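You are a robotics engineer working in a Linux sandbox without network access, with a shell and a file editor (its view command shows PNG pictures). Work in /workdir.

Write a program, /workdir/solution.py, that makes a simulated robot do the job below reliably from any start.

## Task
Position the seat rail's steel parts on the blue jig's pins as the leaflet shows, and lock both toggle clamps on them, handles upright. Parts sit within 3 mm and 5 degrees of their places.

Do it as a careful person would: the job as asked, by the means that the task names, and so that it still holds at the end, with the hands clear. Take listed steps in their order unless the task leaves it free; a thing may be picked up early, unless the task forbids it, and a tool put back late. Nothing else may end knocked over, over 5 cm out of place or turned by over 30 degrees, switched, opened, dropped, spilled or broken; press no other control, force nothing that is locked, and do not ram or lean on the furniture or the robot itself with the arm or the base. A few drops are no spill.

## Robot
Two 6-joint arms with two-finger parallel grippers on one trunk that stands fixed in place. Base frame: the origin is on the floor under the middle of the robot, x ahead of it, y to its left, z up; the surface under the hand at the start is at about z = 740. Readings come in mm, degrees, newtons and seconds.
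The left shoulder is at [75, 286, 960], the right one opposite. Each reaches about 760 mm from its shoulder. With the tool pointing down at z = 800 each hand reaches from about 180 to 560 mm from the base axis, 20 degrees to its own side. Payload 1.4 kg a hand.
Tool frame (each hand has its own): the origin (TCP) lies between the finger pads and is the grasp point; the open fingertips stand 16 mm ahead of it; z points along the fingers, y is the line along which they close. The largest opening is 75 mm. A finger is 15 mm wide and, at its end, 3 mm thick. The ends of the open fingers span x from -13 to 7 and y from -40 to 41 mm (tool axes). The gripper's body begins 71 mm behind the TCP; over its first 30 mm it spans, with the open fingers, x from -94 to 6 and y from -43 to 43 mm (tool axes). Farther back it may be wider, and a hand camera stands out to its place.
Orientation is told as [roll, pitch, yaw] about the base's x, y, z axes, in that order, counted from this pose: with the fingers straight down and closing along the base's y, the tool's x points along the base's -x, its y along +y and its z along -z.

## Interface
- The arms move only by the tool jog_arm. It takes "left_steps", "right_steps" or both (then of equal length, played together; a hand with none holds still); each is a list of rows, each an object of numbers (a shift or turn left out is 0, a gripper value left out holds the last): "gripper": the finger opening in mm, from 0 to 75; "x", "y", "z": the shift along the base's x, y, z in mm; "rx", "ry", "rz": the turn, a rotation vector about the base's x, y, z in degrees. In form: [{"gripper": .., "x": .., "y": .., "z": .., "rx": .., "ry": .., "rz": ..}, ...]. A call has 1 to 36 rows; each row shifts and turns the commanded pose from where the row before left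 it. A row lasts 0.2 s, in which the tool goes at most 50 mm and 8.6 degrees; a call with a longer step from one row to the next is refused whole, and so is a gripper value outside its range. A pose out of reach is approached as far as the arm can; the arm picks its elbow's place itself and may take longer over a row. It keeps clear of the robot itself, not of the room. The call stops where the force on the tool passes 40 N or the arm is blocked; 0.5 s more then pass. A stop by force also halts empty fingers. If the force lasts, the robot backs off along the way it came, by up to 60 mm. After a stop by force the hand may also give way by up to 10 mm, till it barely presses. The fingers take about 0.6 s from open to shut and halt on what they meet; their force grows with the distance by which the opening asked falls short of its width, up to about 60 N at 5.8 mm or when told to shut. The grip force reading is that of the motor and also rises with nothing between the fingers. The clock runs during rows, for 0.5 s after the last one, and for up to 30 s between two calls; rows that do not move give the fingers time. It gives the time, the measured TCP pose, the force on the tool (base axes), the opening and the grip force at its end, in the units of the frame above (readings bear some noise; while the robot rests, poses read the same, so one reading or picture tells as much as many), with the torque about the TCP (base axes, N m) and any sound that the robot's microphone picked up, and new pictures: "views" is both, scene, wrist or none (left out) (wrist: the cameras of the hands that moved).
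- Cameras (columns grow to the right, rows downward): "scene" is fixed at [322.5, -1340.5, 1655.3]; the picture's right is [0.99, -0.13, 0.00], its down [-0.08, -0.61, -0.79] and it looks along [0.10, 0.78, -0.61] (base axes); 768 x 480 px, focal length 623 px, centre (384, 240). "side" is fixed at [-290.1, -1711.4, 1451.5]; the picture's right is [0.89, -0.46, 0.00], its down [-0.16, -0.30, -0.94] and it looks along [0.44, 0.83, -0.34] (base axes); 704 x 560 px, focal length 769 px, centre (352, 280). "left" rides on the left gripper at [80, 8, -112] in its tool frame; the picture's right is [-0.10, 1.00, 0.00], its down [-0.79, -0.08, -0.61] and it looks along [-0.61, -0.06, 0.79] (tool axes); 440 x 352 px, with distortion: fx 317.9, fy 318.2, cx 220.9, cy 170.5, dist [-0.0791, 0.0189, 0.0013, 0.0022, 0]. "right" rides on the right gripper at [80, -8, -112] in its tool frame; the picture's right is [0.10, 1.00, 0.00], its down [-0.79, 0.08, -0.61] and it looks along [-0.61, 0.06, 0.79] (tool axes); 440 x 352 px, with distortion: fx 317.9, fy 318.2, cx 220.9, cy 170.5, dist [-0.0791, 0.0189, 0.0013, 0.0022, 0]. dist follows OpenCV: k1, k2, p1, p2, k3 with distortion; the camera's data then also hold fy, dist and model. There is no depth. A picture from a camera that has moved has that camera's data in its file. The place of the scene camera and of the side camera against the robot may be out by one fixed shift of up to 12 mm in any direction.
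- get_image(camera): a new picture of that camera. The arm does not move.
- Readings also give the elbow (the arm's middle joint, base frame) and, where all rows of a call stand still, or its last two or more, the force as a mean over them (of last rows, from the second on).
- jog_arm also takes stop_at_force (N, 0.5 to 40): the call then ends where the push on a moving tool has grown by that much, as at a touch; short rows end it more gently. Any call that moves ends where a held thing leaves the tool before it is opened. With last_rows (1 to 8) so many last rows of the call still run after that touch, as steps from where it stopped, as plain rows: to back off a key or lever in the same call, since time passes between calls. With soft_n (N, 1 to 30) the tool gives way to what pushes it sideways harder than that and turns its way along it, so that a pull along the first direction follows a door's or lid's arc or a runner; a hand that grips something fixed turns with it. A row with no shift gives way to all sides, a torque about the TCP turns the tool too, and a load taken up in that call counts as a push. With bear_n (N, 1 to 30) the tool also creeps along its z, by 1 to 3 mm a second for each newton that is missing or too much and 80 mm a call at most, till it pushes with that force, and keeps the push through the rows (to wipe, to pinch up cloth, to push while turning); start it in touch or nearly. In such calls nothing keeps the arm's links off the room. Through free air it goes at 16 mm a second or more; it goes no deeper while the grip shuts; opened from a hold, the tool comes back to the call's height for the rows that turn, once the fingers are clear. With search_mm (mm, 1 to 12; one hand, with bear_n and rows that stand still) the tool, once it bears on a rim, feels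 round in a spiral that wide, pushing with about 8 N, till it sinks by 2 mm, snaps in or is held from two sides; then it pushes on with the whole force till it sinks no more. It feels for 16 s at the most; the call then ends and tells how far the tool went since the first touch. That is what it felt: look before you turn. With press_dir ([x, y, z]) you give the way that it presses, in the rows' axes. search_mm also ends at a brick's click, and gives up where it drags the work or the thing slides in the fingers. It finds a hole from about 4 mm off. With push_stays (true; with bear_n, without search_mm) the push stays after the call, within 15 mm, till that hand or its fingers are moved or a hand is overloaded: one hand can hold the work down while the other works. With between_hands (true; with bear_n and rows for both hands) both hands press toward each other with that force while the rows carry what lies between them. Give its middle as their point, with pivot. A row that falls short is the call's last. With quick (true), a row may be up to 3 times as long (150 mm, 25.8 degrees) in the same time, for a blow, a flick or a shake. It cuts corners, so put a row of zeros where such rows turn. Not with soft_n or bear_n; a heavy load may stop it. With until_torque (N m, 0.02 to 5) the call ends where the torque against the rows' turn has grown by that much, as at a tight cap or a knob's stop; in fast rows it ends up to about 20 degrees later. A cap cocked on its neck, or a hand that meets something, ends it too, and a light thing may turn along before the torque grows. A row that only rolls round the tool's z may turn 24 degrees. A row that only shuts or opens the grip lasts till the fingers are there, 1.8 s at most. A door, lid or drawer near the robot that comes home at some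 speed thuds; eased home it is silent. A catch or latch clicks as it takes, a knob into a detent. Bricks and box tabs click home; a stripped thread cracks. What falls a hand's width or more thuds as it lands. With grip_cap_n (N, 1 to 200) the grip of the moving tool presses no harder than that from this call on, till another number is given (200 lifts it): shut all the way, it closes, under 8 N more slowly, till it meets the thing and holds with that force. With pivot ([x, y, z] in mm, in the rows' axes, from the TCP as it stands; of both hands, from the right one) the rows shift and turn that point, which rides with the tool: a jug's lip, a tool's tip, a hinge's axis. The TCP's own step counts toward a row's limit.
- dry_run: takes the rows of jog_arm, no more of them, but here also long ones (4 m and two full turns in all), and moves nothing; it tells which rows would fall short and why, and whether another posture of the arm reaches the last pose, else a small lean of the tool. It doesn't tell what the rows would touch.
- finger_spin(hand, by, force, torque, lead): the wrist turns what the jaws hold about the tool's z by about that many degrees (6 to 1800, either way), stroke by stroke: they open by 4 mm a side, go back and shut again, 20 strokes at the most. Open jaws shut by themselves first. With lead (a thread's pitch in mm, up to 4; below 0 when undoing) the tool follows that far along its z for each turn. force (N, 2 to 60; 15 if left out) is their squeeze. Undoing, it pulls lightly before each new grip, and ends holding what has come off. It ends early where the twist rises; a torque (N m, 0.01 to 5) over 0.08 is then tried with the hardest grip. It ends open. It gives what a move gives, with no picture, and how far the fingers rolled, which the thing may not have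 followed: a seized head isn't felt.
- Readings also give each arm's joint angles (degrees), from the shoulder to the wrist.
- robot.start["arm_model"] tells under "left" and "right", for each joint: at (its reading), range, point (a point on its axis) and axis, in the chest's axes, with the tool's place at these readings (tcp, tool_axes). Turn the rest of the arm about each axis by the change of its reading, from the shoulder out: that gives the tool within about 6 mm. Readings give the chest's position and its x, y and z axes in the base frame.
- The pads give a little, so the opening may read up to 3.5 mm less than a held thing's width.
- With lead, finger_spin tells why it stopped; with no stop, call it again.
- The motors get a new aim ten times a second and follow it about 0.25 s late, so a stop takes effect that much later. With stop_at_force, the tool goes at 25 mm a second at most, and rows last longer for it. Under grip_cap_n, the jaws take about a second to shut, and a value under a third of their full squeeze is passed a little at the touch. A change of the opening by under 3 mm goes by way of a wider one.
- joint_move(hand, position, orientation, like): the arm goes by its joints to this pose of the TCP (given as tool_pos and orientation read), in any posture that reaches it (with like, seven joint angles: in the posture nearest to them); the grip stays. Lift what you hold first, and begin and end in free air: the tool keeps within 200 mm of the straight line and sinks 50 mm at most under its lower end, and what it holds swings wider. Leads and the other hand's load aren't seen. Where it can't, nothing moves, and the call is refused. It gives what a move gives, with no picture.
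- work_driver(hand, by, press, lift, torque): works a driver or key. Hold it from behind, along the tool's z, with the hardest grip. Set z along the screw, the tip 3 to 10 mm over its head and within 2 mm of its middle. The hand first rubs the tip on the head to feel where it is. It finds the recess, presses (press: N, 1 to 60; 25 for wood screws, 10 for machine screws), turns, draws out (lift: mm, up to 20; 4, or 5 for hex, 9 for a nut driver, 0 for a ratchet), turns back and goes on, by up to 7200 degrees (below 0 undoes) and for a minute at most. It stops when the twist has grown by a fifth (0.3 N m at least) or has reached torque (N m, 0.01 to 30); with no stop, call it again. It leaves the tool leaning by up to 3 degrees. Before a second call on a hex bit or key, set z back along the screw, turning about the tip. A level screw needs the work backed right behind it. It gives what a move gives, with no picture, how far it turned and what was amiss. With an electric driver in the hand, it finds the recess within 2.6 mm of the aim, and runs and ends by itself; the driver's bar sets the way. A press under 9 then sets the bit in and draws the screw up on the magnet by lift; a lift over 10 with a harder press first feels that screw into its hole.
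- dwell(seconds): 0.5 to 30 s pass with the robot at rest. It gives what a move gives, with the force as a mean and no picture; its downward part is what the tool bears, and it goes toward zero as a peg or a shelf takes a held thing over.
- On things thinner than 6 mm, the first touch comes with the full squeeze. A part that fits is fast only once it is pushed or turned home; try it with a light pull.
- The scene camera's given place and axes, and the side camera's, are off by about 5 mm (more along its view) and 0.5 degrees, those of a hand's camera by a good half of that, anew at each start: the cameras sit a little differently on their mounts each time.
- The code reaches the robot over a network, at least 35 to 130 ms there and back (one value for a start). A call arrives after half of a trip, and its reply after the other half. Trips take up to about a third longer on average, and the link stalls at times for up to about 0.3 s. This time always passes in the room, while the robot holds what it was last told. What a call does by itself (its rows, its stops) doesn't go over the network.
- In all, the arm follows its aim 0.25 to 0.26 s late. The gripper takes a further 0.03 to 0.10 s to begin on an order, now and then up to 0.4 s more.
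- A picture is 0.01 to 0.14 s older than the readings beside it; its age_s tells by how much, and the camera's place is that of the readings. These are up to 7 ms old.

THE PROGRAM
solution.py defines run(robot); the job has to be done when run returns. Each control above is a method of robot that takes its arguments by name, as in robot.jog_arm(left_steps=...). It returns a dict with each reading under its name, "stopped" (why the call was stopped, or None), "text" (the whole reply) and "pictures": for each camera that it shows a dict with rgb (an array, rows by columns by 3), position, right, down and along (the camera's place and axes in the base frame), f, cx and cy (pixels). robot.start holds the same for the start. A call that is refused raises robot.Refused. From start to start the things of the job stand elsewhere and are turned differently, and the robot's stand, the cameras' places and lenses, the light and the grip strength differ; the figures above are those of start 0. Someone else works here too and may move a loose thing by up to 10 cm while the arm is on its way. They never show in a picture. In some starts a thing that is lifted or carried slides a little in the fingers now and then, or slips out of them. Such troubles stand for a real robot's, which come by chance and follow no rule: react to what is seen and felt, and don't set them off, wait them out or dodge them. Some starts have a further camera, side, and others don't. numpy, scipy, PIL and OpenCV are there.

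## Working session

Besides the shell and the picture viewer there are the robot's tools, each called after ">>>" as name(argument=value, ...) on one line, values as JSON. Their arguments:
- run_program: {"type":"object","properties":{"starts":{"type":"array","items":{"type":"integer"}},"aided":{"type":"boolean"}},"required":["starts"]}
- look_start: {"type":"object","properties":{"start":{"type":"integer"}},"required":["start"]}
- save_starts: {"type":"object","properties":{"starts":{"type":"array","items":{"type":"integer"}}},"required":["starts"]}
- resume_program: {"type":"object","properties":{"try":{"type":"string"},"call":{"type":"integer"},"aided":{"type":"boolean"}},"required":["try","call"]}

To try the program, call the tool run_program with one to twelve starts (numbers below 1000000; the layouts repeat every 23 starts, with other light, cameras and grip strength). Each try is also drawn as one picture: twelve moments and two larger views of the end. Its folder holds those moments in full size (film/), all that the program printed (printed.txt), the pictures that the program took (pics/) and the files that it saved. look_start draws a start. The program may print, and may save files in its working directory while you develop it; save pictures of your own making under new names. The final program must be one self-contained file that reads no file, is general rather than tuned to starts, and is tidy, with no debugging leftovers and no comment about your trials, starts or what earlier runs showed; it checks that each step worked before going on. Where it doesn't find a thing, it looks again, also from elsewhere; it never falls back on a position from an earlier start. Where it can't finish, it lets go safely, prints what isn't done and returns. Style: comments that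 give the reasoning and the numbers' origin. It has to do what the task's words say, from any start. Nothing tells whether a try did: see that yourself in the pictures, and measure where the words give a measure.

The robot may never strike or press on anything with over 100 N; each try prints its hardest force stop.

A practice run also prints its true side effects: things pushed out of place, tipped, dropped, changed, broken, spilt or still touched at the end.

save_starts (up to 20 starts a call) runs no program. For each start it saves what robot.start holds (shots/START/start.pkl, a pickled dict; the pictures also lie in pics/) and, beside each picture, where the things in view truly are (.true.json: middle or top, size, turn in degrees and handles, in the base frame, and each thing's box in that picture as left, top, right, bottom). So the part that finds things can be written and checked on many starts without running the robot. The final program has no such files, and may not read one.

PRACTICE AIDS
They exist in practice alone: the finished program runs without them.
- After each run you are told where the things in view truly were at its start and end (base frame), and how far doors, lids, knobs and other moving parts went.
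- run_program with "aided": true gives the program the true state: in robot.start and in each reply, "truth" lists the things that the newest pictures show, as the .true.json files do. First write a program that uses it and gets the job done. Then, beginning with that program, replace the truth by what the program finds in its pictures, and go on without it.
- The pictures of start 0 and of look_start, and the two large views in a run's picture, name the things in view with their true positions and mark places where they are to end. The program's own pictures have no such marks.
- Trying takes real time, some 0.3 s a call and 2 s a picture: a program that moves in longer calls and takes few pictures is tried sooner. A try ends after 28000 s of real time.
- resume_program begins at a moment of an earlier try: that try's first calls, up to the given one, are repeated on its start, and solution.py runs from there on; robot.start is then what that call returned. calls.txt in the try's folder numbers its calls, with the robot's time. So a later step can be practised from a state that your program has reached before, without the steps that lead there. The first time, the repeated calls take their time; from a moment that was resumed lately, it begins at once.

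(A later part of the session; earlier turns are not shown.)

View /workdir/tmp/m.jpg

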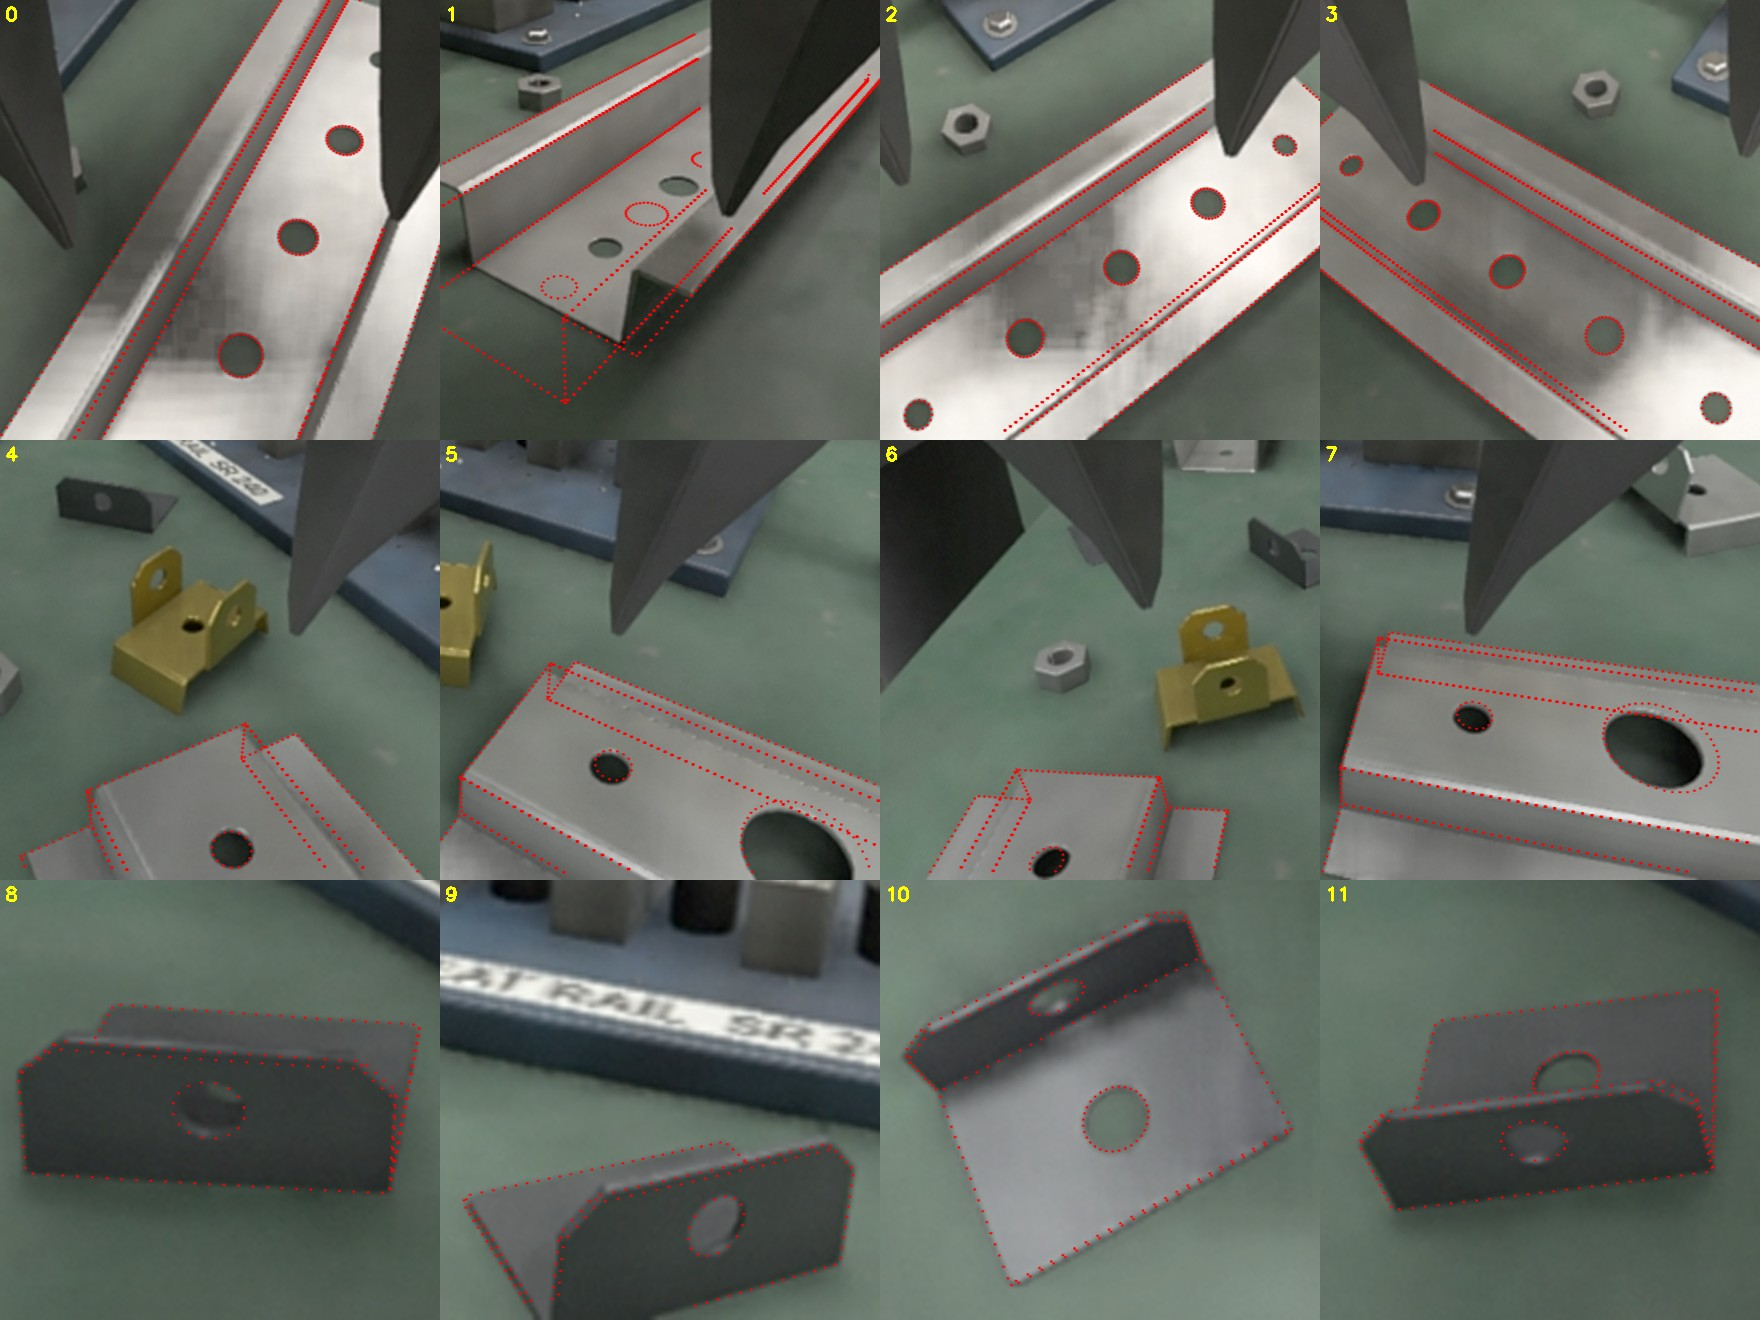

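```bash
cd /workdir && ls -la . dev tmp runs | head -120 && cat dev/kin.py dev/base1.py
```

```text
.:
total 40
drwxr-xr-x  8 agent agent 4096 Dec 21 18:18 .
drwxr-xr-x 22 root  root  4096 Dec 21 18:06 ..
drwxr-xr-x  2 agent agent 4096 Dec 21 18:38 dev
drwxr-xr-x  2 agent agent 4096 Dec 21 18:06 pics
drwxr-xr-x  7 agent agent 4096 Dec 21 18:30 runs
drwxr-xr-x 42 agent agent 4096 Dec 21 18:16 shots
-rw-r--r--  1 agent agent 5833 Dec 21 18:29 solution.py
drwxr-xr-x  3 agent agent 4096 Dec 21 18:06 start0
drwxr-xr-x  2 agent agent 4096 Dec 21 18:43 tmp

dev:
total 48
drwxr-xr-x 2 agent agent 4096 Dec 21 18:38 .
drwxr-xr-x 8 agent agent 4096 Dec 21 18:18 ..
-rw-r--r-- 1 agent agent 1176 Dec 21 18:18 base0.py
-rw-r--r-- 1 agent agent 1358 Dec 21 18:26 base1.py
-rw-r--r-- 1 agent agent 4165 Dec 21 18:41 fitdev.py
-rw-r--r-- 1 agent agent 2151 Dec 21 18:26 kin.py
-rw-r--r-- 1 agent agent 4862 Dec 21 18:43 models.py
-rw-r--r-- 1 agent agent  604 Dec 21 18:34 mont.py
-rw-r--r-- 1 agent agent 7106 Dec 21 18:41 vis.py

runs:
total 28
drwxr-xr-x 7 agent agent 4096 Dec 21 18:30 .
drwxr-xr-x 8 agent agent 4096 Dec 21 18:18 ..
drwxr-xr-x 3 agent agent 4096 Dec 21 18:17 003_start20
drwxr-xr-x 4 agent agent 4096 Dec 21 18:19 004_start3
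drwxr-xr-x 4 agent agent 4096 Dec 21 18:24 005_start3
drwxr-xr-x 4 agent agent 4096 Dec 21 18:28 006_start3
drwxr-xr-x 4 agent agent 4096 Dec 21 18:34 007_start3

tmp:
total 285424
drwxr-xr-x 2 agent agent      4096 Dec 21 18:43 .
drwxr-xr-x 8 agent agent      4096 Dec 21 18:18 ..
-rw-r--r-- 1 agent agent       622 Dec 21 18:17 a.py
-rw-r--r-- 1 agent agent       380 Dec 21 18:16 b.py
-rw-r--r-- 1 agent agent      3075 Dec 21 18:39 g.py
-rw-r--r-- 1 agent agent      1160 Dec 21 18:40 grip.pkl
-rw-r--r-- 1 agent agent       745 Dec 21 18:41 j.py
-rw-r--r-- 1 agent agent 289773678 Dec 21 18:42 jig.pkl
-rw-r--r-- 1 agent agent      1269 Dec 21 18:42 k.py
-rw-r--r-- 1 agent agent    310147 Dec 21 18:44 m.jpg
-rw-r--r-- 1 agent agent    466418 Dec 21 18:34 m2.jpg
-rw-r--r-- 1 agent agent      2141 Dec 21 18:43 p.py
-rw-r--r-- 1 agent agent    406878 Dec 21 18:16 sc0.jpg
-rw-r--r-- 1 agent agent    425085 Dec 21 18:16 sc1.jpg
-rw-r--r-- 1 agent agent    419159 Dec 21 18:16 sc2.jpg
-rw-r--r-- 1 agent agent    425816 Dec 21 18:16 sc3.jpg
import math
import numpy as np, cv2
from scipy.spatial.transform import Rotation as Rot
R0=np.diag([-1.,1.,-1.])
SIDE={'right':1.0,'left':-1.0}
Q_MIN=np.array([-148.,-88,2,-88,2,-118]); Q_MAX=np.array([173.,118,175,88,178,118])
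def rx(a):
    c,s=math.cos(math.radians(a)),math.sin(math.radians(a)); return np.array([[1,0,0],[0,c,-s],[0,s,c]])
def ry(a):
    c,s=math.cos(math.radians(a)),math.sin(math.radians(a)); return np.array([[c,0,s],[0,1,0],[-s,0,c]])
def rz(a):
    c,s=math.cos(math.radians(a)),math.sin(math.radians(a)); return np.array([[c,-s,0],[s,c,0],[0,0,1]])
def pose(R=None,p=(0,0,0)):
    T=np.eye(4); T[:3,3]=p
    if R is not None: T[:3,:3]=R
    return T
def inv(T): return pose(T[:3,:3].T,-T[:3,:3].T@T[:3,3])
def rot_of(o): return Rot.from_euler('xyz',o,degrees=True).as_matrix()@R0
def eul(R): return Rot.from_matrix(R[:3,:3]@R0).as_euler('xyz',degrees=True)
def rotvec(R): return np.degrees(cv2.Rodrigues(np.ascontiguousarray(R[:3,:3]))[0].ravel())
def fk(h,q):
    s=SIDE[h]; A=rz(s*q[0]); a1=math.radians(q[1]); a2=math.radians(q[1]+q[2]-13.76); a3=math.radians(q[1]+q[2]+q[3])
    r=20+264*math.sin(a1)+252.24*math.sin(a2)+74*math.sin(a3); z=264*math.cos(a1)+252.24*math.cos(a2)+74*math.cos(a3)
    R=A@ry(q[1]+q[2]+q[3]-180)@rx(-s*(q[4]-90))@R0@rz(s*q[5])
    return pose(R,np.array([60,-300*s,960.])+A@[r,0,z]+R@[44,0,166.3])
def ik(h,T):
    s=SIDE[h]; R=T[:3,:3]; W=T[:3,3]-R@[44,0,166.3]-[60,-300*s,960]
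    az=math.degrees(math.atan2(W[1],W[0])); M=rz(-az)@R@R0
    b=math.degrees(math.asin(max(-1,min(1,-M[1,2])))); a=math.degrees(math.atan2(M[0,2],M[2,2])); c=math.degrees(math.atan2(M[1,0],M[1,1]))
    phi=a+180
    r=math.hypot(W[0],W[1])-20-74*math.sin(math.radians(phi)); z=W[2]-74*math.cos(math.radians(phi))
    k=(r*r+z*z-264**2-252.24**2)/(2*264*252.24)
    if abs(k)>1: return None
    e=math.acos(k); q1=math.degrees(math.atan2(r,z)-math.atan2(252.24*math.sin(e),264+252.24*k)); q2=math.degrees(e)+13.76
    return np.array([s*az,q1,q2,phi-q1-q2,90-s*b,-s*c])
def jq(r,h): return np.delete(np.array(r[h+'_joint angles'],float),2)
def tool(r,h): return pose(rot_of(r[h+'_orientation']),r[h+'_tool_pos'])
import pickle
np.set_printoptions(precision=2,suppress=True,linewidth=170)
class A:
    def __init__(s,robot,h):
        s.r=robot; s.h=h; s.last=robot.start; s.T=tool(robot.start,h)
    def play(s,Ts,g=None,**k):
        rows=[]
        for T in Ts:
            row=dict(zip(('x','y','z','rx','ry','rz'),map(float,np.r_[T[:3,3]-s.T[:3,3],rotvec(T[:3,:3]@s.T[:3,:3].T)])))
            if g is not None: row['gripper']=g
            rows.append(row); s.T=T
        while rows:
            kk=k if len(rows)<=36 else {a:b for a,b in k.items() if a!='views'}
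            r=s.r.jog_arm(**{s.h+'_steps':rows[:36]},**kk); rows=rows[36:]
            if 'out of reach' in r['text'] or r['stopped']: print('!!',r['stopped'],[l for l in r['text'].split('\n') if 'reach' in l])
        s.last=r; return r
    def path(s,T,v=40,w=7):
        q0=ik(s.h,s.T); q1=ik(s.h,T)
        n=1
        while True:
            Ts=[fk(s.h,q0+(q1-q0)*i/n) for i in range(n+1)]
            if all(np.linalg.norm(a[:3,3]-b[:3,3])<=v and np.linalg.norm(rotvec(a[:3,:3]@b[:3,:3].T))<=w for a,b in zip(Ts,Ts[1:])): return Ts[1:]
            n+=1
    def go(s,p,o,v=40,w=7,g=None,hold=0,**k):
        T=pose(rot_of(o),p); q=ik(s.h,T)
        if q is None or (q<Q_MIN+2).any() or (q>Q_MAX-2).any(): print('unreachable',p,o,q); return None
        return s.play(s.path(T,v,w)+[T]*hold,g,**k)
```

```bash
cd /workdir && cat dev/vis.py dev/fitdev.py dev/models.py dev/mont.py; cat tmp/p.py
```

```text
from scipy.spatial import ConvexHull
def carry(T,X): return X@T[:3,:3].T+T[:3,3]
def twist(v): return pose(cv2.Rodrigues(np.radians(np.array(v[3:6],float)))[0],v[:3])
def box(x0,x1,y0,y1,z0,z1): return np.array([[x,y,z] for x in (x0,x1) for y in (y0,y1) for z in (z0,z1)],float)
def lathe(x,y,profile,n=12):
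    a=(np.arange(n)+.5)*2*np.pi/n
    return np.vstack([np.c_[x+r*np.cos(a),y+r*np.sin(a),np.full(n,z)] for r,z in profile])
def ring(c,r,axis=2,n=16):
    a=np.arange(n+1)*2*np.pi/n
    return np.roll(np.c_[r*np.cos(a),r*np.sin(a),0*a],axis+1,1)+c, np.eye(3)[axis]
def lug(x0,x1,half,z0,z1,cut):
    return np.array([[x,s*y,z] for x in (x0,x1) for s in (-1,1) for y,z in ((half,z0),(half,z1-cut),(half-cut,z1))],float)
class Shape:
    def __init__(self,solids,curves=(),step=3.0):
        self.solids=solids; planes=[]; edges=[]; first=0
        for V in solids:
            hull=ConvexHull(V); E=hull.equations
            planes.append(E[np.unique(E.round(4),axis=0,return_index=True)[1]])
            for f,(tri,near) in enumerate(zip(hull.simplices,hull.neighbors)):
                for k,g in enumerate(near):
                    bend=E[f,:3]@E[g,:3]
                    if g>f and bend<0.999: edges.append((first+tri[k-1],first+tri[k-2],E[f,:3],E[g,:3],0 if bend>0.8 else 1))
            first+=len(V)
        for V,n in curves:
            edges+=[(first+i,first+i+1,n,n,2) for i in range(len(V)-1)]; first+=len(V)
        self.planes=np.vstack(planes); self.starts=np.cumsum([0]+[len(p) for p in planes[:-1]])
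        V=np.vstack(list(solids)+[c for c,_ in curves])
        i,j,n1,n2,kind=map(np.array,zip(*edges))
        count=np.ceil(np.linalg.norm(V[i]-V[j],axis=1)/step).astype(int)
        k=np.repeat(np.arange(len(i)),count); frac=np.concatenate([(np.arange(c)+.5)/c for c in count])
        D=(V[j]-V[i])[k]; X=V[i][k]+frac[:,None]*D; length=np.linalg.norm(D,axis=1); D/=length[:,None]
        u=n1[k]; v=np.cross(D,u)
        filled=sum(self.distance(X+0.2*(math.cos(a)*u+math.sin(a)*v))<0 for a in (np.arange(8)+.5)*np.pi/4)
        keep=(kind[k]!=1)|((filled!=4)&(filled<7))
        self.X,self.D,self.n1,self.n2,self.kind,self.span=(a[keep] for a in (X,D,n1[k],n2[k],kind[k],length/count[k]))
        self.hollow=filled[keep]>4
        self.corners=np.vstack(solids)
        self.ij=(i[k][keep],j[k][keep],frac[keep])
    def distance(self,X):
        return np.maximum.reduceat(X@self.planes[:,:3].T+self.planes[:,3],self.starts,axis=1).min(1)
    def hides(self,eye,X,slack=0.6):
        ray=(X-eye); length=np.linalg.norm(ray,axis=1,keepdims=True)
        rate=((ray/length)@self.planes[:,:3].T).astype(np.float32); rate[np.abs(rate)<1e-7]=1e-7
        t=-(self.planes[:,:3]@eye+self.planes[:,3]+0.05).astype(np.float32)/rate
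        enter=np.maximum.reduceat(np.where(rate<0,t,0),self.starts,axis=1)
        leave=np.minimum.reduceat(np.where(rate>0,t,1e6),self.starts,axis=1)
        return ((enter<leave)&(enter<length-slack)).any(1)
class View:
    def __init__(self,pic):
        self.rgb=pic['rgb']; self.f=np.array([pic['f'],pic.get('fy',pic['f'])]); self.c=np.array([pic['cx'],pic['cy']])
        self.dist=np.array(pic.get('dist',np.zeros(5)),float)
        U,_,Vt=np.linalg.svd(np.c_[pic['right'],pic['down'],pic['along']])
        self.given=pose(U@Vt,pic['position']); self.size=np.array(self.rgb.shape[1::-1])
        r,g,b=cv2.split(np.log(cv2.GaussianBlur(self.rgb.astype(np.float32),(0,0),0.6)+18))
        self.feat=cv2.merge([(r+g+b)/3,2.0*(g-(r+b)/2),1.2*(r-b)])
        self.mask=np.zeros(self.rgb.shape[:2],np.uint8)
    def project(self,X):
        x=X[:,:2]/np.maximum(X[:,2:],5.0); r2=np.minimum((x*x).sum(1,keepdims=True),2.0); k1,k2,p1,p2,_=self.dist
        p=np.array([p2,p1]); d=x*(1+k1*r2+k2*r2*r2+2*(x@p)[:,None])+p*r2
        return d*self.f+self.c
    def rays(self,uv):
        K=np.array([[self.f[0],0,self.c[0]],[0,self.f[1],self.c[1]],[0,0,1]])
        x=cv2.undistortPoints(np.array(uv,float).reshape(-1,1,2),K,self.dist).reshape(-1,2)
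        return np.c_[x,np.ones(len(x))]
    def free(self,uv,border=3):
        ok=((uv>=border)&(uv<=self.size-1-border)).all(1); p=np.rint(uv[ok]).astype(int)
        ok[ok]=self.mask[p[:,1],p[:,0]]==0
        return ok
    def visible(self,shape,T,others=()):
        """indices of edge samples; T: shape in camera; others: (shape, pose in camera)"""
        eye=inv(T)[:3,3]; to_eye=eye-shape.X; to_eye/=np.linalg.norm(to_eye,axis=1,keepdims=True)
        a,b=(to_eye*shape.n1).sum(1),(to_eye*shape.n2).sum(1)
        P=carry(T,shape.X)
        ok=np.where(shape.kind==0,a*b<0,np.maximum(a,b)>0.03)&(P[:,2]>20)&self.free(self.project(P))
        k=np.flatnonzero(ok)
        for other,S in [(shape,T)]+list(others):
            if len(k): B=inv(S); k=k[~other.hides(B[:3,3],carry(B,P[k]))]
        return k,(a*b<0)[k]
    def normals(self,P,D):
        uv=self.project(P); t=self.project(P+0.1*D)-uv; scale=np.linalg.norm(t,axis=1)+1e-9; t/=scale[:,None]
        return uv,np.c_[-t[:,1],t[:,0]],scale*10
    def profiles(self,uv,n,reach,step=0.5):
        """edge strength along each normal"""
        s=np.arange(-reach-step,reach+1.5*step,step); t=np.c_[n[:,1],-n[:,0]]; line=0
        for side in (-1.2,0,1.2):
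            at=((uv+side*t)[:,None]+s[:,None]*n[:,None]).astype(np.float32)
            line=line+cv2.remap(self.feat,at[...,0],at[...,1],cv2.INTER_CUBIC,borderMode=cv2.BORDER_REPLICATE)
        g=np.linalg.norm(line[:,2:]-line[:,:-2],axis=2)/(6*step)
        at=(uv[:,None]+s[1:-1,None]*n[:,None]).astype(np.float32)
        g[cv2.remap(self.mask,at[...,0],at[...,1],cv2.INTER_NEAREST,borderValue=1)>0]=0
        return s[1:-1],g
    def edges(self,uv,n,reach):
        s,g=self.profiles(uv,n,reach+0.5)
        lo,mid,hi=g[:,:-2],g[:,1:-1],g[:,2:]
        peak=(mid>=lo)&(mid>hi)&(lo>0)&(hi>0)
        score=np.where(peak,mid/(mid+0.06)*np.exp(-0.5*(s[1:-1]/(0.8*reach))**2),0)
        i=score.argmax(1); r=np.arange(len(i)); lo,mid,hi=lo[r,i],mid[r,i],hi[r,i]
        off=s[1:-1][i]+0.25*(lo-hi)/np.minimum(lo-2*mid+hi,-1e-6)
        found=(score[r,i]>0)&(mid>0.012)
        return np.where(found,off,0),np.where(found,mid**2/(mid**2+0.04**2),0)
    def oriented(self,blur):
        if not hasattr(self,'maps'): self.maps={}
        if blur not in self.maps:
            gx,gy=(cv2.Sobel(self.feat,cv2.CV_32F,*d)/8 for d in ((1,0),(0,1)))
            size=[np.linalg.norm(math.cos(a)*gx+math.sin(a)*gy,axis=2) for a in np.arange(12)*np.pi/12]
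            maps=[]
            for k in range(12):
                r=np.maximum(size[k]-1.5*size[k-6]-0.005,0); r=r/(r+0.04)*(self.mask==0)
                r=cv2.GaussianBlur(r,(0,0),blur)
                maps.append((r-0.7*cv2.blur(r,(21,21)))*(self.mask==0))
            self.maps[blur]=np.pad(np.array(maps),((0,0),(1,1),(1,1)))
        return self.maps[blur]
    def support(self,uv,n,blur):
        m=self.oriented(blur); k=np.rint(np.arctan2(n[...,1],n[...,0])*12/np.pi).astype(int)%12
        x=np.clip(uv[...,0]+1.5,0,self.size[0]+1).astype(int); y=np.clip(uv[...,1]+1.5,0,self.size[1]+1).astype(int)
        return m[k,y,x]
import sys,pickle; sys.path.insert(0,'/workdir/dev')
exec(open('/workdir/dev/kin.py').read()); exec(open('/workdir/dev/vis.py').read())
from mont import mont
np.set_printoptions(precision=2,suppress=True,linewidth=170)
def draw(view,items,k=2,gamma=0.7,crop=None):
    im=cv2.resize((255*(view.rgb/255.)**gamma).astype(np.uint8),None,fx=k,fy=k,interpolation=cv2.INTER_CUBIC); allp=[]
    for shape,T,others in items:
        idx,_=view.visible(shape,T,others); uv=(view.project(carry(T,shape.X[idx]))+.5)*k-.5; allp.append(uv)
        for u in uv: cv2.circle(im,tuple(np.rint(u*16).astype(int)),10,(255,0,0),-1,cv2.LINE_AA,4)
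    if crop and len(allp[0]):
        c=(allp[0].min(0)+allp[0].max(0))/2; x=int(np.clip(c[0]-crop/2,0,im.shape[1]-crop)); y=int(np.clip(c[1]-crop/2,0,im.shape[0]-crop)); im=im[y:y+crop,x:x+crop]
    return im
def allV(sc): return np.vstack(list(sc[0])+[c for c,_ in sc[1]])
def bundle(build,par,free,obs,reaches,step=3.,psig=3.,verbose=True):
    """obs: list of dict(view,T,prior(T0, sig6) optional, kw)"""
    par=dict(par); p0=dict(par)
    for reach in reaches:
        H=np.diag([1/psig**2]*len(free)); g=np.array([(p0[k]-par[k])/psig**2 for k in free]); loc=[]; cache={}; tot=[0,0]
        for o in obs:
            kw=o.get('kw',{}); key=str(kw)
            if key not in cache:
                sc=build(par,**kw); V=allV(sc); cache[key]=(Shape(*sc,step=step),[(allV(build({**par,k:par[k]+.01},**kw))-V)/.01 for k in free])
            sh,dV=cache[key]; v=o['view']; T=o['T']; k,sil=v.visible(sh,T,o.get('others',()))
            if o.get('only'): m=o['only'](sh,k); k=k[m]; sil=sil[m]
            if len(k)<5: loc.append(None); continue
            P=carry(T,sh.X[k]); uv,n,sc=v.normals(P,sh.D[k]@T[:3,:3].T); off,w=v.edges(uv,n,reach)
            w=w*np.minimum(sh.span[k]*sc/4,1)*np.where(sil|(sh.kind[k]==2),1,.4)/(1+(off/(0.3*reach))**2)**2/0.25
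            G=np.c_[n*v.f,-(n*v.f*P[:,:2]).sum(1)/P[:,2]]/P[:,2:]; Go=G@T[:3,:3]
            A=np.c_[Go,np.radians(np.cross(sh.X[k],Go))]; i,j,f=(a[k] for a in sh.ij)
            B=np.array([((d[i]*(1-f[:,None])+d[j]*f[:,None])*Go).sum(1) for d in dV]).T.reshape(len(k),len(free))
            Haa=A.T@(A*w[:,None])+1e-3*np.eye(6); ga=A.T@(w*off)
            if 'prior' in o:
                T0,sig=o['prior']; E=inv(T)@T0; Haa+=np.diag(1/np.array(sig)**2); ga+=np.r_[E[:3,3],rotvec(E)]/np.array(sig)**2
            Hab=A.T@(B*w[:,None]); Hi=np.linalg.inv(Haa)
            H=H+B.T@(B*w[:,None])-Hab.T@Hi@Hab; g=g+B.T@(w*off)-Hab.T@Hi@ga; loc.append((Hi,ga,Hab)); tot[0]+=(w*off**2).sum(); tot[1]+=w.sum(); o['q']=((np.abs(off)<.8)&(w>.2)).mean(); o['n']=len(k)
        d=np.linalg.solve(H,g) if len(free) else np.zeros(0)
        for k,x in zip(free,d): par[k]+=x
        for o,l in zip(obs,loc):
            if l: o['T']=o['T']@twist(l[0]@(l[1]-l[2]@d))
    if verbose:
        sd=np.sqrt(np.diag(np.linalg.inv(H))) if len(free) else []
        print('rms %.2f'%np.sqrt(tot[0]/tot[1]),', '.join('%s=%.2f(%.2f)'%(k,par[k],s) for k,s in zip(free,sd)))
    return par
def mount(h):
    s=SIDE[h]; U,_,Vt=np.linalg.svd(np.c_[[.1*s,1,0],[-.79,.08*s,-.61],[-.61,.06*s,.79]]); return pose(U@Vt,[80,-8*s,-112])
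def load(fn):
    out=[]
    for r in pickle.load(open(fn,'rb')):
        for h in ('left','right'):
            if h in r['pictures']:
                v=View(r['pictures'][h]); v.hand=h; v.r=r; v.tool=tool(r,h); v.gap=r[h+'_finger_gap']; v.tag=r.get('tag'); out.append(v)
    return out
def coarse(v,sh,T,R=36,roll=(-4,-2,0,2,4),zoom=(-.06,-.03,0,.03,.06)):
    k,sil=v.visible(sh,T)
    if len(k)<10: return T
    k=k[::max(1,len(k)//400)]; best=(-1e9,T)
    sh2=np.mgrid[-R:R+1:2,-R:R+1:2].reshape(2,-1).T; c=carry(T,sh.X[k]).mean(0); e=c/np.linalg.norm(c)
    for r in roll:
      for z in zoom:
        T1=twist(np.r_[c*z,e*r])@T; P=carry(T1,sh.X[k]); uv,n,sc=v.normals(P,sh.D[k]@T1[:3,:3].T)
        s=v.support(uv+sh2[:,None],n,1.2)@np.minimum(sh.span[k]*sc/4,1); i=s.argmax()
        if s[i]>best[0]:
            m=uv.mean(0); a,b=v.rays([m,m+sh2[i]]); best=(s[i],twist(np.r_[0,0,0,np.degrees(np.cross(a/np.linalg.norm(a),b/np.linalg.norm(b)))])@T1)
    return best[1]
GP=dict(xt=3.5,xtb=-7.,zt=17.,tt=2.6,xk=2.,zk=-2.,tk=7.8,x2=1.5,z2=-45.,t2=25.,xb=1.,zb=-57.,tb=25.5,far=-75.,yin=0.,rx=2.,rz0=-64.,ry=-42.,sx=0.,sz=-72.,sy=42.,farz=-57.)
def gripper(p,gap=75,s=1):
    S=[]
    far=lambda z: p['xtb']+(p['far']-p['xtb'])*(z-p['zt'])/(p['farz']-p['zt'])
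    for f in (-1,1):
        lv=[(p['xt'],p['zt'],p['tt'],p['xtb']),(p['xk'],p['zk'],p['tk'],far(p['zk'])),(p['x2'],p['z2'],p['t2'],far(p['z2'])),(p['xb'],p['zb'],p['tb'],far(p['zb']))]
        sec=[np.array([[x,0,z],[x,t,z],[b,t,z],[b,0,z]]) for x,z,t,b in lv]
        for a,b in zip(sec,sec[1:]):
            V=np.vstack([a,b]); V[:,1]=f*(V[:,1]+gap/2+p['yin']); S.append(V)
    S.append(box(-30,p['rx'],-gap/2-p['tb'],-gap/2-p['ry'],p['rz0'],p['zb']))
    S.append(box(-30,p['rx'],-gap/2+3,-gap/2-p['ry'],p['sz'],p['rz0']))
    S.append(box(-80,p['sx'],-p['sy'],p['sy'],-100,p['sz']+4))
    return [V*[1,s,1] for V in S],[]
JP=dict(px=62.,py=212.,pz=12.,bx=22.,bw=8.,b1=22.5,b2=67.5,b3=112.5,bz=32.,cr=7.5,cz=31.,pr=5.,sr=5.5,lz=95.,lc=80.,sz=56.,sc=44.,tip=1.5,p1=45.,p2=90.,rx=23.,ry0=145.,ry1=195.,rz=76.,lx0=-57.,lx1=-40.,ly=62.,ox=48.,oy=198.,orr=7.5)
def jig(p):
    S=[box(-p['px'],p['px'],-p['py'],p['py'],0,p['pz'])]; C=[]
    for s in (-1,1):
        for b in ('b1','b2','b3'): S.append(box(-p['bx'],p['bx'],s*p[b]-p['bw'],s*p[b]+p['bw'],p['pz'],p['bz']))
        S.append(box(-p['rx'],p['rx'],s*p['ry0'],s*p['ry1'],p['pz'],p['rz']))
        for t in (-1,1): C.append(ring([t*p['ox'],s*p['oy'],p['pz']+1],p['orr']))
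    for y,k in ((-p['p2'],'l'),(-p['p1'],'s'),(0,'l'),(p['p1'],'s'),(p['p2'],'l')):
        r=p['pr' if k=='l' else 'sr']
        S.append(lathe(0,y,[(p['cr'],p['pz']),(p['cr'],p['cz'])]))
        S.append(lathe(0,y,[(r,p['cz']),(r,p[k+'c']),(p['tip'],p[k+'z'])]))
    C.append((np.array([[p['lx0'],-p['ly'],p['pz']],[p['lx0'],p['ly'],p['pz']],[p['lx1'],p['ly'],p['pz']],[p['lx1'],-p['ly'],p['pz']],[p['lx0'],-p['ly'],p['pz']]])+[0,0,.2],np.array([0,0,1.])))
    return S,C
def setmask(v,M):
    for V in gripper(GP2,v.gap,SIDE[v.hand])[0]:
        V=np.vstack([V]+[(V+np.roll(V,k,0))/2 for k in (1,2,3,4)])
        cv2.fillConvexPoly(v.mask,cv2.convexHull(np.rint(v.project(carry(inv(M),V))).astype(np.int32)),1)
    v.mask=cv2.dilate(v.mask,np.ones((9,9),np.uint8)); v.mask[300:]=1
GP2=dict(GP,xt=6.7,xtb=-7.,zt=16.2,tt=2.4,xk=6.,zk=-10.,tk=7.5,x2=5.,z2=-48.,t2=25.,xb=4.6,zb=-60.,tb=26.5,far=-76.,yin=0.,rx=5.,rz0=-67.,ry=-33.,farz=-57.)
def mount3(h):
    p=pickle.load(open('/workdir/tmp/grip.pkl','rb')); m=h[0].upper(); C=pose(None,[80,0,-112])
    return inv(C@twist([p[m+str(i)]*(1 if i<3 else .12) for i in range(6)])@inv(C))@mount(h)
CP=dict(L=120.,W=42.,w=26.,t=1.5,h=26.,r0=6.,r1=6.,r2=5.2,p1=45.,p2=90.)
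def channel(p):
    L,W,w,t,h=(p[k] for k in 'L W w t h'.split())
    S=[box(-w,w,-L,L,0,t)]
    for s in (-1,1): S+=[box(s*(w-t),s*w,-L,L,t,h-t),box(s*(w-t),s*W,-L,L,h-t,h)]
    return S,[ring([0,y,t],p[r]) for y,r in ((0,'r0'),(p['p1'],'r1'),(-p['p1'],'r1'),(p['p2'],'r2'),(-p['p2'],'r2'))]
PP=dict(L=120.,W=42.,w=23.,t=1.5,h=16.,r0=6.,r1=13.,r2=5.2,p1=45.,p2=90.)
def panel(p):
    L,W,w,t,h=(p[k] for k in 'L W w t h'.split())
    S=[box(-w,w,-L,L,h-t,h)]
    for s in (-1,1): S+=[box(s*(w-t),s*w,-L,L,t,h-t),box(s*(w-t),s*W,-L,L,0,t)]
    return S,[ring([0,y,h],p[r]) for y,r in ((0,'r0'),(p['p1'],'r1'),(-p['p1'],'r1'),(p['p2'],'r2'),(-p['p2'],'r2'))]
def wall(y0,y1,*a): return lug(y0,y1,*a)[:,[1,0,2]]
BP=dict(w=24.5,y0=-17.,y1=18.,t=2.,tb=1.5,h=23.,cut=4.,r=6.,hz=13.,hr=5.)
def bulkhead(p):
    return [box(-p['w'],p['w'],p['y0'],p['y1'],0,p['tb']),wall(p['y1'],p['y1']+p['t'],p['w'],0,p['h'],p['cut'])],[ring([0,0,p['tb']],p['r']),ring([0,p['y1']+p['t'],p['hz']],p['hr'],1),(ring([0,p['y1'],p['hz']],p['hr'],1)[0],np.array([0,-1.,0]))]
SP=dict(w=26.,y0=-20.,y1=30.,t=2.,z=13.,lw=18.,h=39.,cut=6.,r=5.2,hz=28.,hr=5.,ly=-21.,lz=11.)
def seat(p):
    S=[box(-p['w'],p['w'],p['y0'],p['y1'],p['z']-p['t'],p['z']),wall(p['ly'],p['ly']+p['t'],p['lw'],p['lz'],p['h'],p['cut'])]
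    S+=[box(s*(p['w']-p['t']),s*p['w'],p['y0'],p['y1'],0,p['z']-p['t']) for s in (-1,1)]
    return S,[ring([0,0,p['z']],p['r']),ring([0,p['ly']+p['t'],p['hz']],p['hr'],1),(ring([0,p['ly'],p['hz']],p['hr'],1)[0],np.array([0,-1.,0]))]
TP=dict(w=26.,y1=15.,t=2.,z=13.,lw=15.,h=35.,cut=6.,r=5.2,hz=25.,hr=4.5,ly=16.5,lz=11.)
def belt(p):
    S=[box(-p['w'],p['w'],-p['y1'],p['y1'],p['z']-p['t'],p['z'])]; C=[ring([0,0,p['z']],p['r'])]
    for s in (-1,1):
        S+=[box(s*(p['w']-p['t']),s*p['w'],-p['y1'],p['y1'],0,p['z']-p['t']),wall(s*p['ly'],s*(p['ly']-p['t']),p['lw'],p['lz'],p['h'],p['cut'])]
        C+=[(ring([0,s*y,p['hz']],p['hr'],1)[0],np.array([0,n*s,0.])) for y,n in ((p['ly'],1),(p['ly']-p['t'],-1))]
    return S,C
NP=dict(R=11.,h=10.,r=5.5)
def nut(p): return [lathe(0,0,[(p['R'],0),(p['R'],p['h'])],6)],[ring([0,0,p['h']],p['r'])]
import cv2,numpy as np
def mont(ims,fn='/workdir/tmp/m.jpg',cols=4,labels=None,flip=True,q=90):
    out=[]
    for i,im in enumerate(ims):
        im=(im[::-1,::-1] if flip else im)[:,:,::-1].copy()
        cv2.putText(im,str(i if labels is None else labels[i]),(5,20),0,.6,(0,255,255),2); out.append(im)
    h=max(i.shape[0] for i in out); w=max(i.shape[1] for i in out)
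    out=[cv2.copyMakeBorder(i,0,h-i.shape[0],0,w-i.shape[1],0) for i in out]
    while len(out)%cols: out.append(np.zeros_like(out[0]))
    cv2.imwrite(fn,np.vstack([np.hstack(out[i:i+cols]) for i in range(0,len(out),cols)]),[1,q])
exec(open('/workdir/dev/fitdev.py').read()); exec(open('/workdir/dev/models.py').read())
v5=load('runs/005_start3/log.pkl'); v7=load('runs/007_start3/log.pkl')
vs=v5+v7[12:]
for v in vs: setmask(v,mount3(v.hand))
x=np.array([-0.56,2.26,-2.76,3.91,-1.26,-2.82])
def cam(v): return (fk('right',ik('right',v.tool)+x) if v.hand=='right' else v.tool)@mount3(v.hand)
things={'channel':(channel,CP,[(313,16,-91,0)],'W w t h r0 r1 r2 p1 p2'),'panel':(panel,PP,[(319,-491,-91,0)],'W w t h r0 r1 r2 p1 p2'),'bulkhead':(bulkhead,BP,[(376,-215,-139,1),(266,-196,35,1)],'y0 y1 t h cut r hz hr'),'seat':(seat,SP,[(596,82,61,4),(460,-486,-63,4)],'y0 y1 t z lw h cut r hz hr ly lz'),'belt':(belt,TP,[(355,-324,-69,0)],'y1 t z lw h cut r hz hr ly lz'),'nut':(nut,NP,[(285,-310,-166,0),(400,31,-17,0)],'h r')}
res={}; ims=[]
for name in sys.argv[1:]:
    b,p,places,fr=things[name]; sh=Shape(*b(p),step=2); obs=[]; far=330 if name in('channel','panel') else 240
    for X,Y,yaw,oy in places:
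        for v in vs:
            cands=[]
            for flip in ((0,180) if name in('seat','bulkhead') else (0,)):
                T=inv(cam(v))@pose(rz(yaw-90+flip),[X,Y,740])@pose(None,[0,-oy,0])
                k,_=v.visible(sh,T); m=v.mask.copy(); sz=v.size
                if np.linalg.norm(T[:3,3])>far or len(k)<(150 if far>300 else 0.3*len(sh.X)): continue
                o=dict(view=v,T=coarse(v,sh,T,R=30 if v.hand=='left' else 16,roll=(-6,-3,0,3,6)),flip=flip); o['prior']=(o['T'],[9,9,9,2,2,4])
                bundle(b,p,[],[o],[4,3,2],step=2,verbose=False); cands.append(o)
            if cands: obs.append(max(cands,key=lambda o:o.get('q',0)))
    obs=[o for o in obs if o.get('q',0)>.4]
    p=bundle(b,p,fr.split(),obs,[4,4,3,3,3,2,2,2],step=1.5,verbose=False,psig=1.5)
    obs=[o for o in obs if o['q']>.55]
    p=bundle(b,p,fr.split(),obs,[2,2,2,1.5,1.5,1.5,1.5],step=1.5,psig=1.5)
    print(name,len(obs),np.array([o['q'] for o in obs]),[o['flip'] for o in obs])
    sh=Shape(*b(p),step=2); obs.sort(key=lambda o:np.linalg.norm(o['T'][:3,3]))
    ims+=[draw(o['view'],[(sh,o['T'],())],k=4 if far<300 else 2,crop=440) for o in obs[:4]]
mont(ims)
```

```bash
cd /workdir && rm tmp/jig.pkl; time python3 tmp/p.py seat belt nut
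```

```text
rms 0.17 y0=-20.18(0.30), y1=29.63(0.37), t=1.30(0.15), z=13.88(0.29), lw=16.43(0.59), h=41.52(0.72), cut=5.66(0.95), r=4.34(0.14), hz=29.06(1.09), hr=5.70(0.73), ly=-21.92(0.32), lz=11.30(0.64)
seat 2 [0.84 0.77] [0, 0]
rms 0.23 y1=15.70(0.12), t=1.60(0.08), z=13.92(0.23), lw=13.96(0.14), h=36.67(0.38), cut=6.25(0.21), r=2.76(0.14), hz=26.32(0.37), hr=5.16(0.16), ly=17.21(0.12), lz=11.86(0.36)
belt 4 [0.55 0.58 0.6  0.61] [0, 0, 0, 0]
rms 0.27 h=8.71(0.50), r=4.88(0.20)
nut 1 [0.47] [0]
real	0m7.726s
user	0m7.148s
sys	0m0.766s
```

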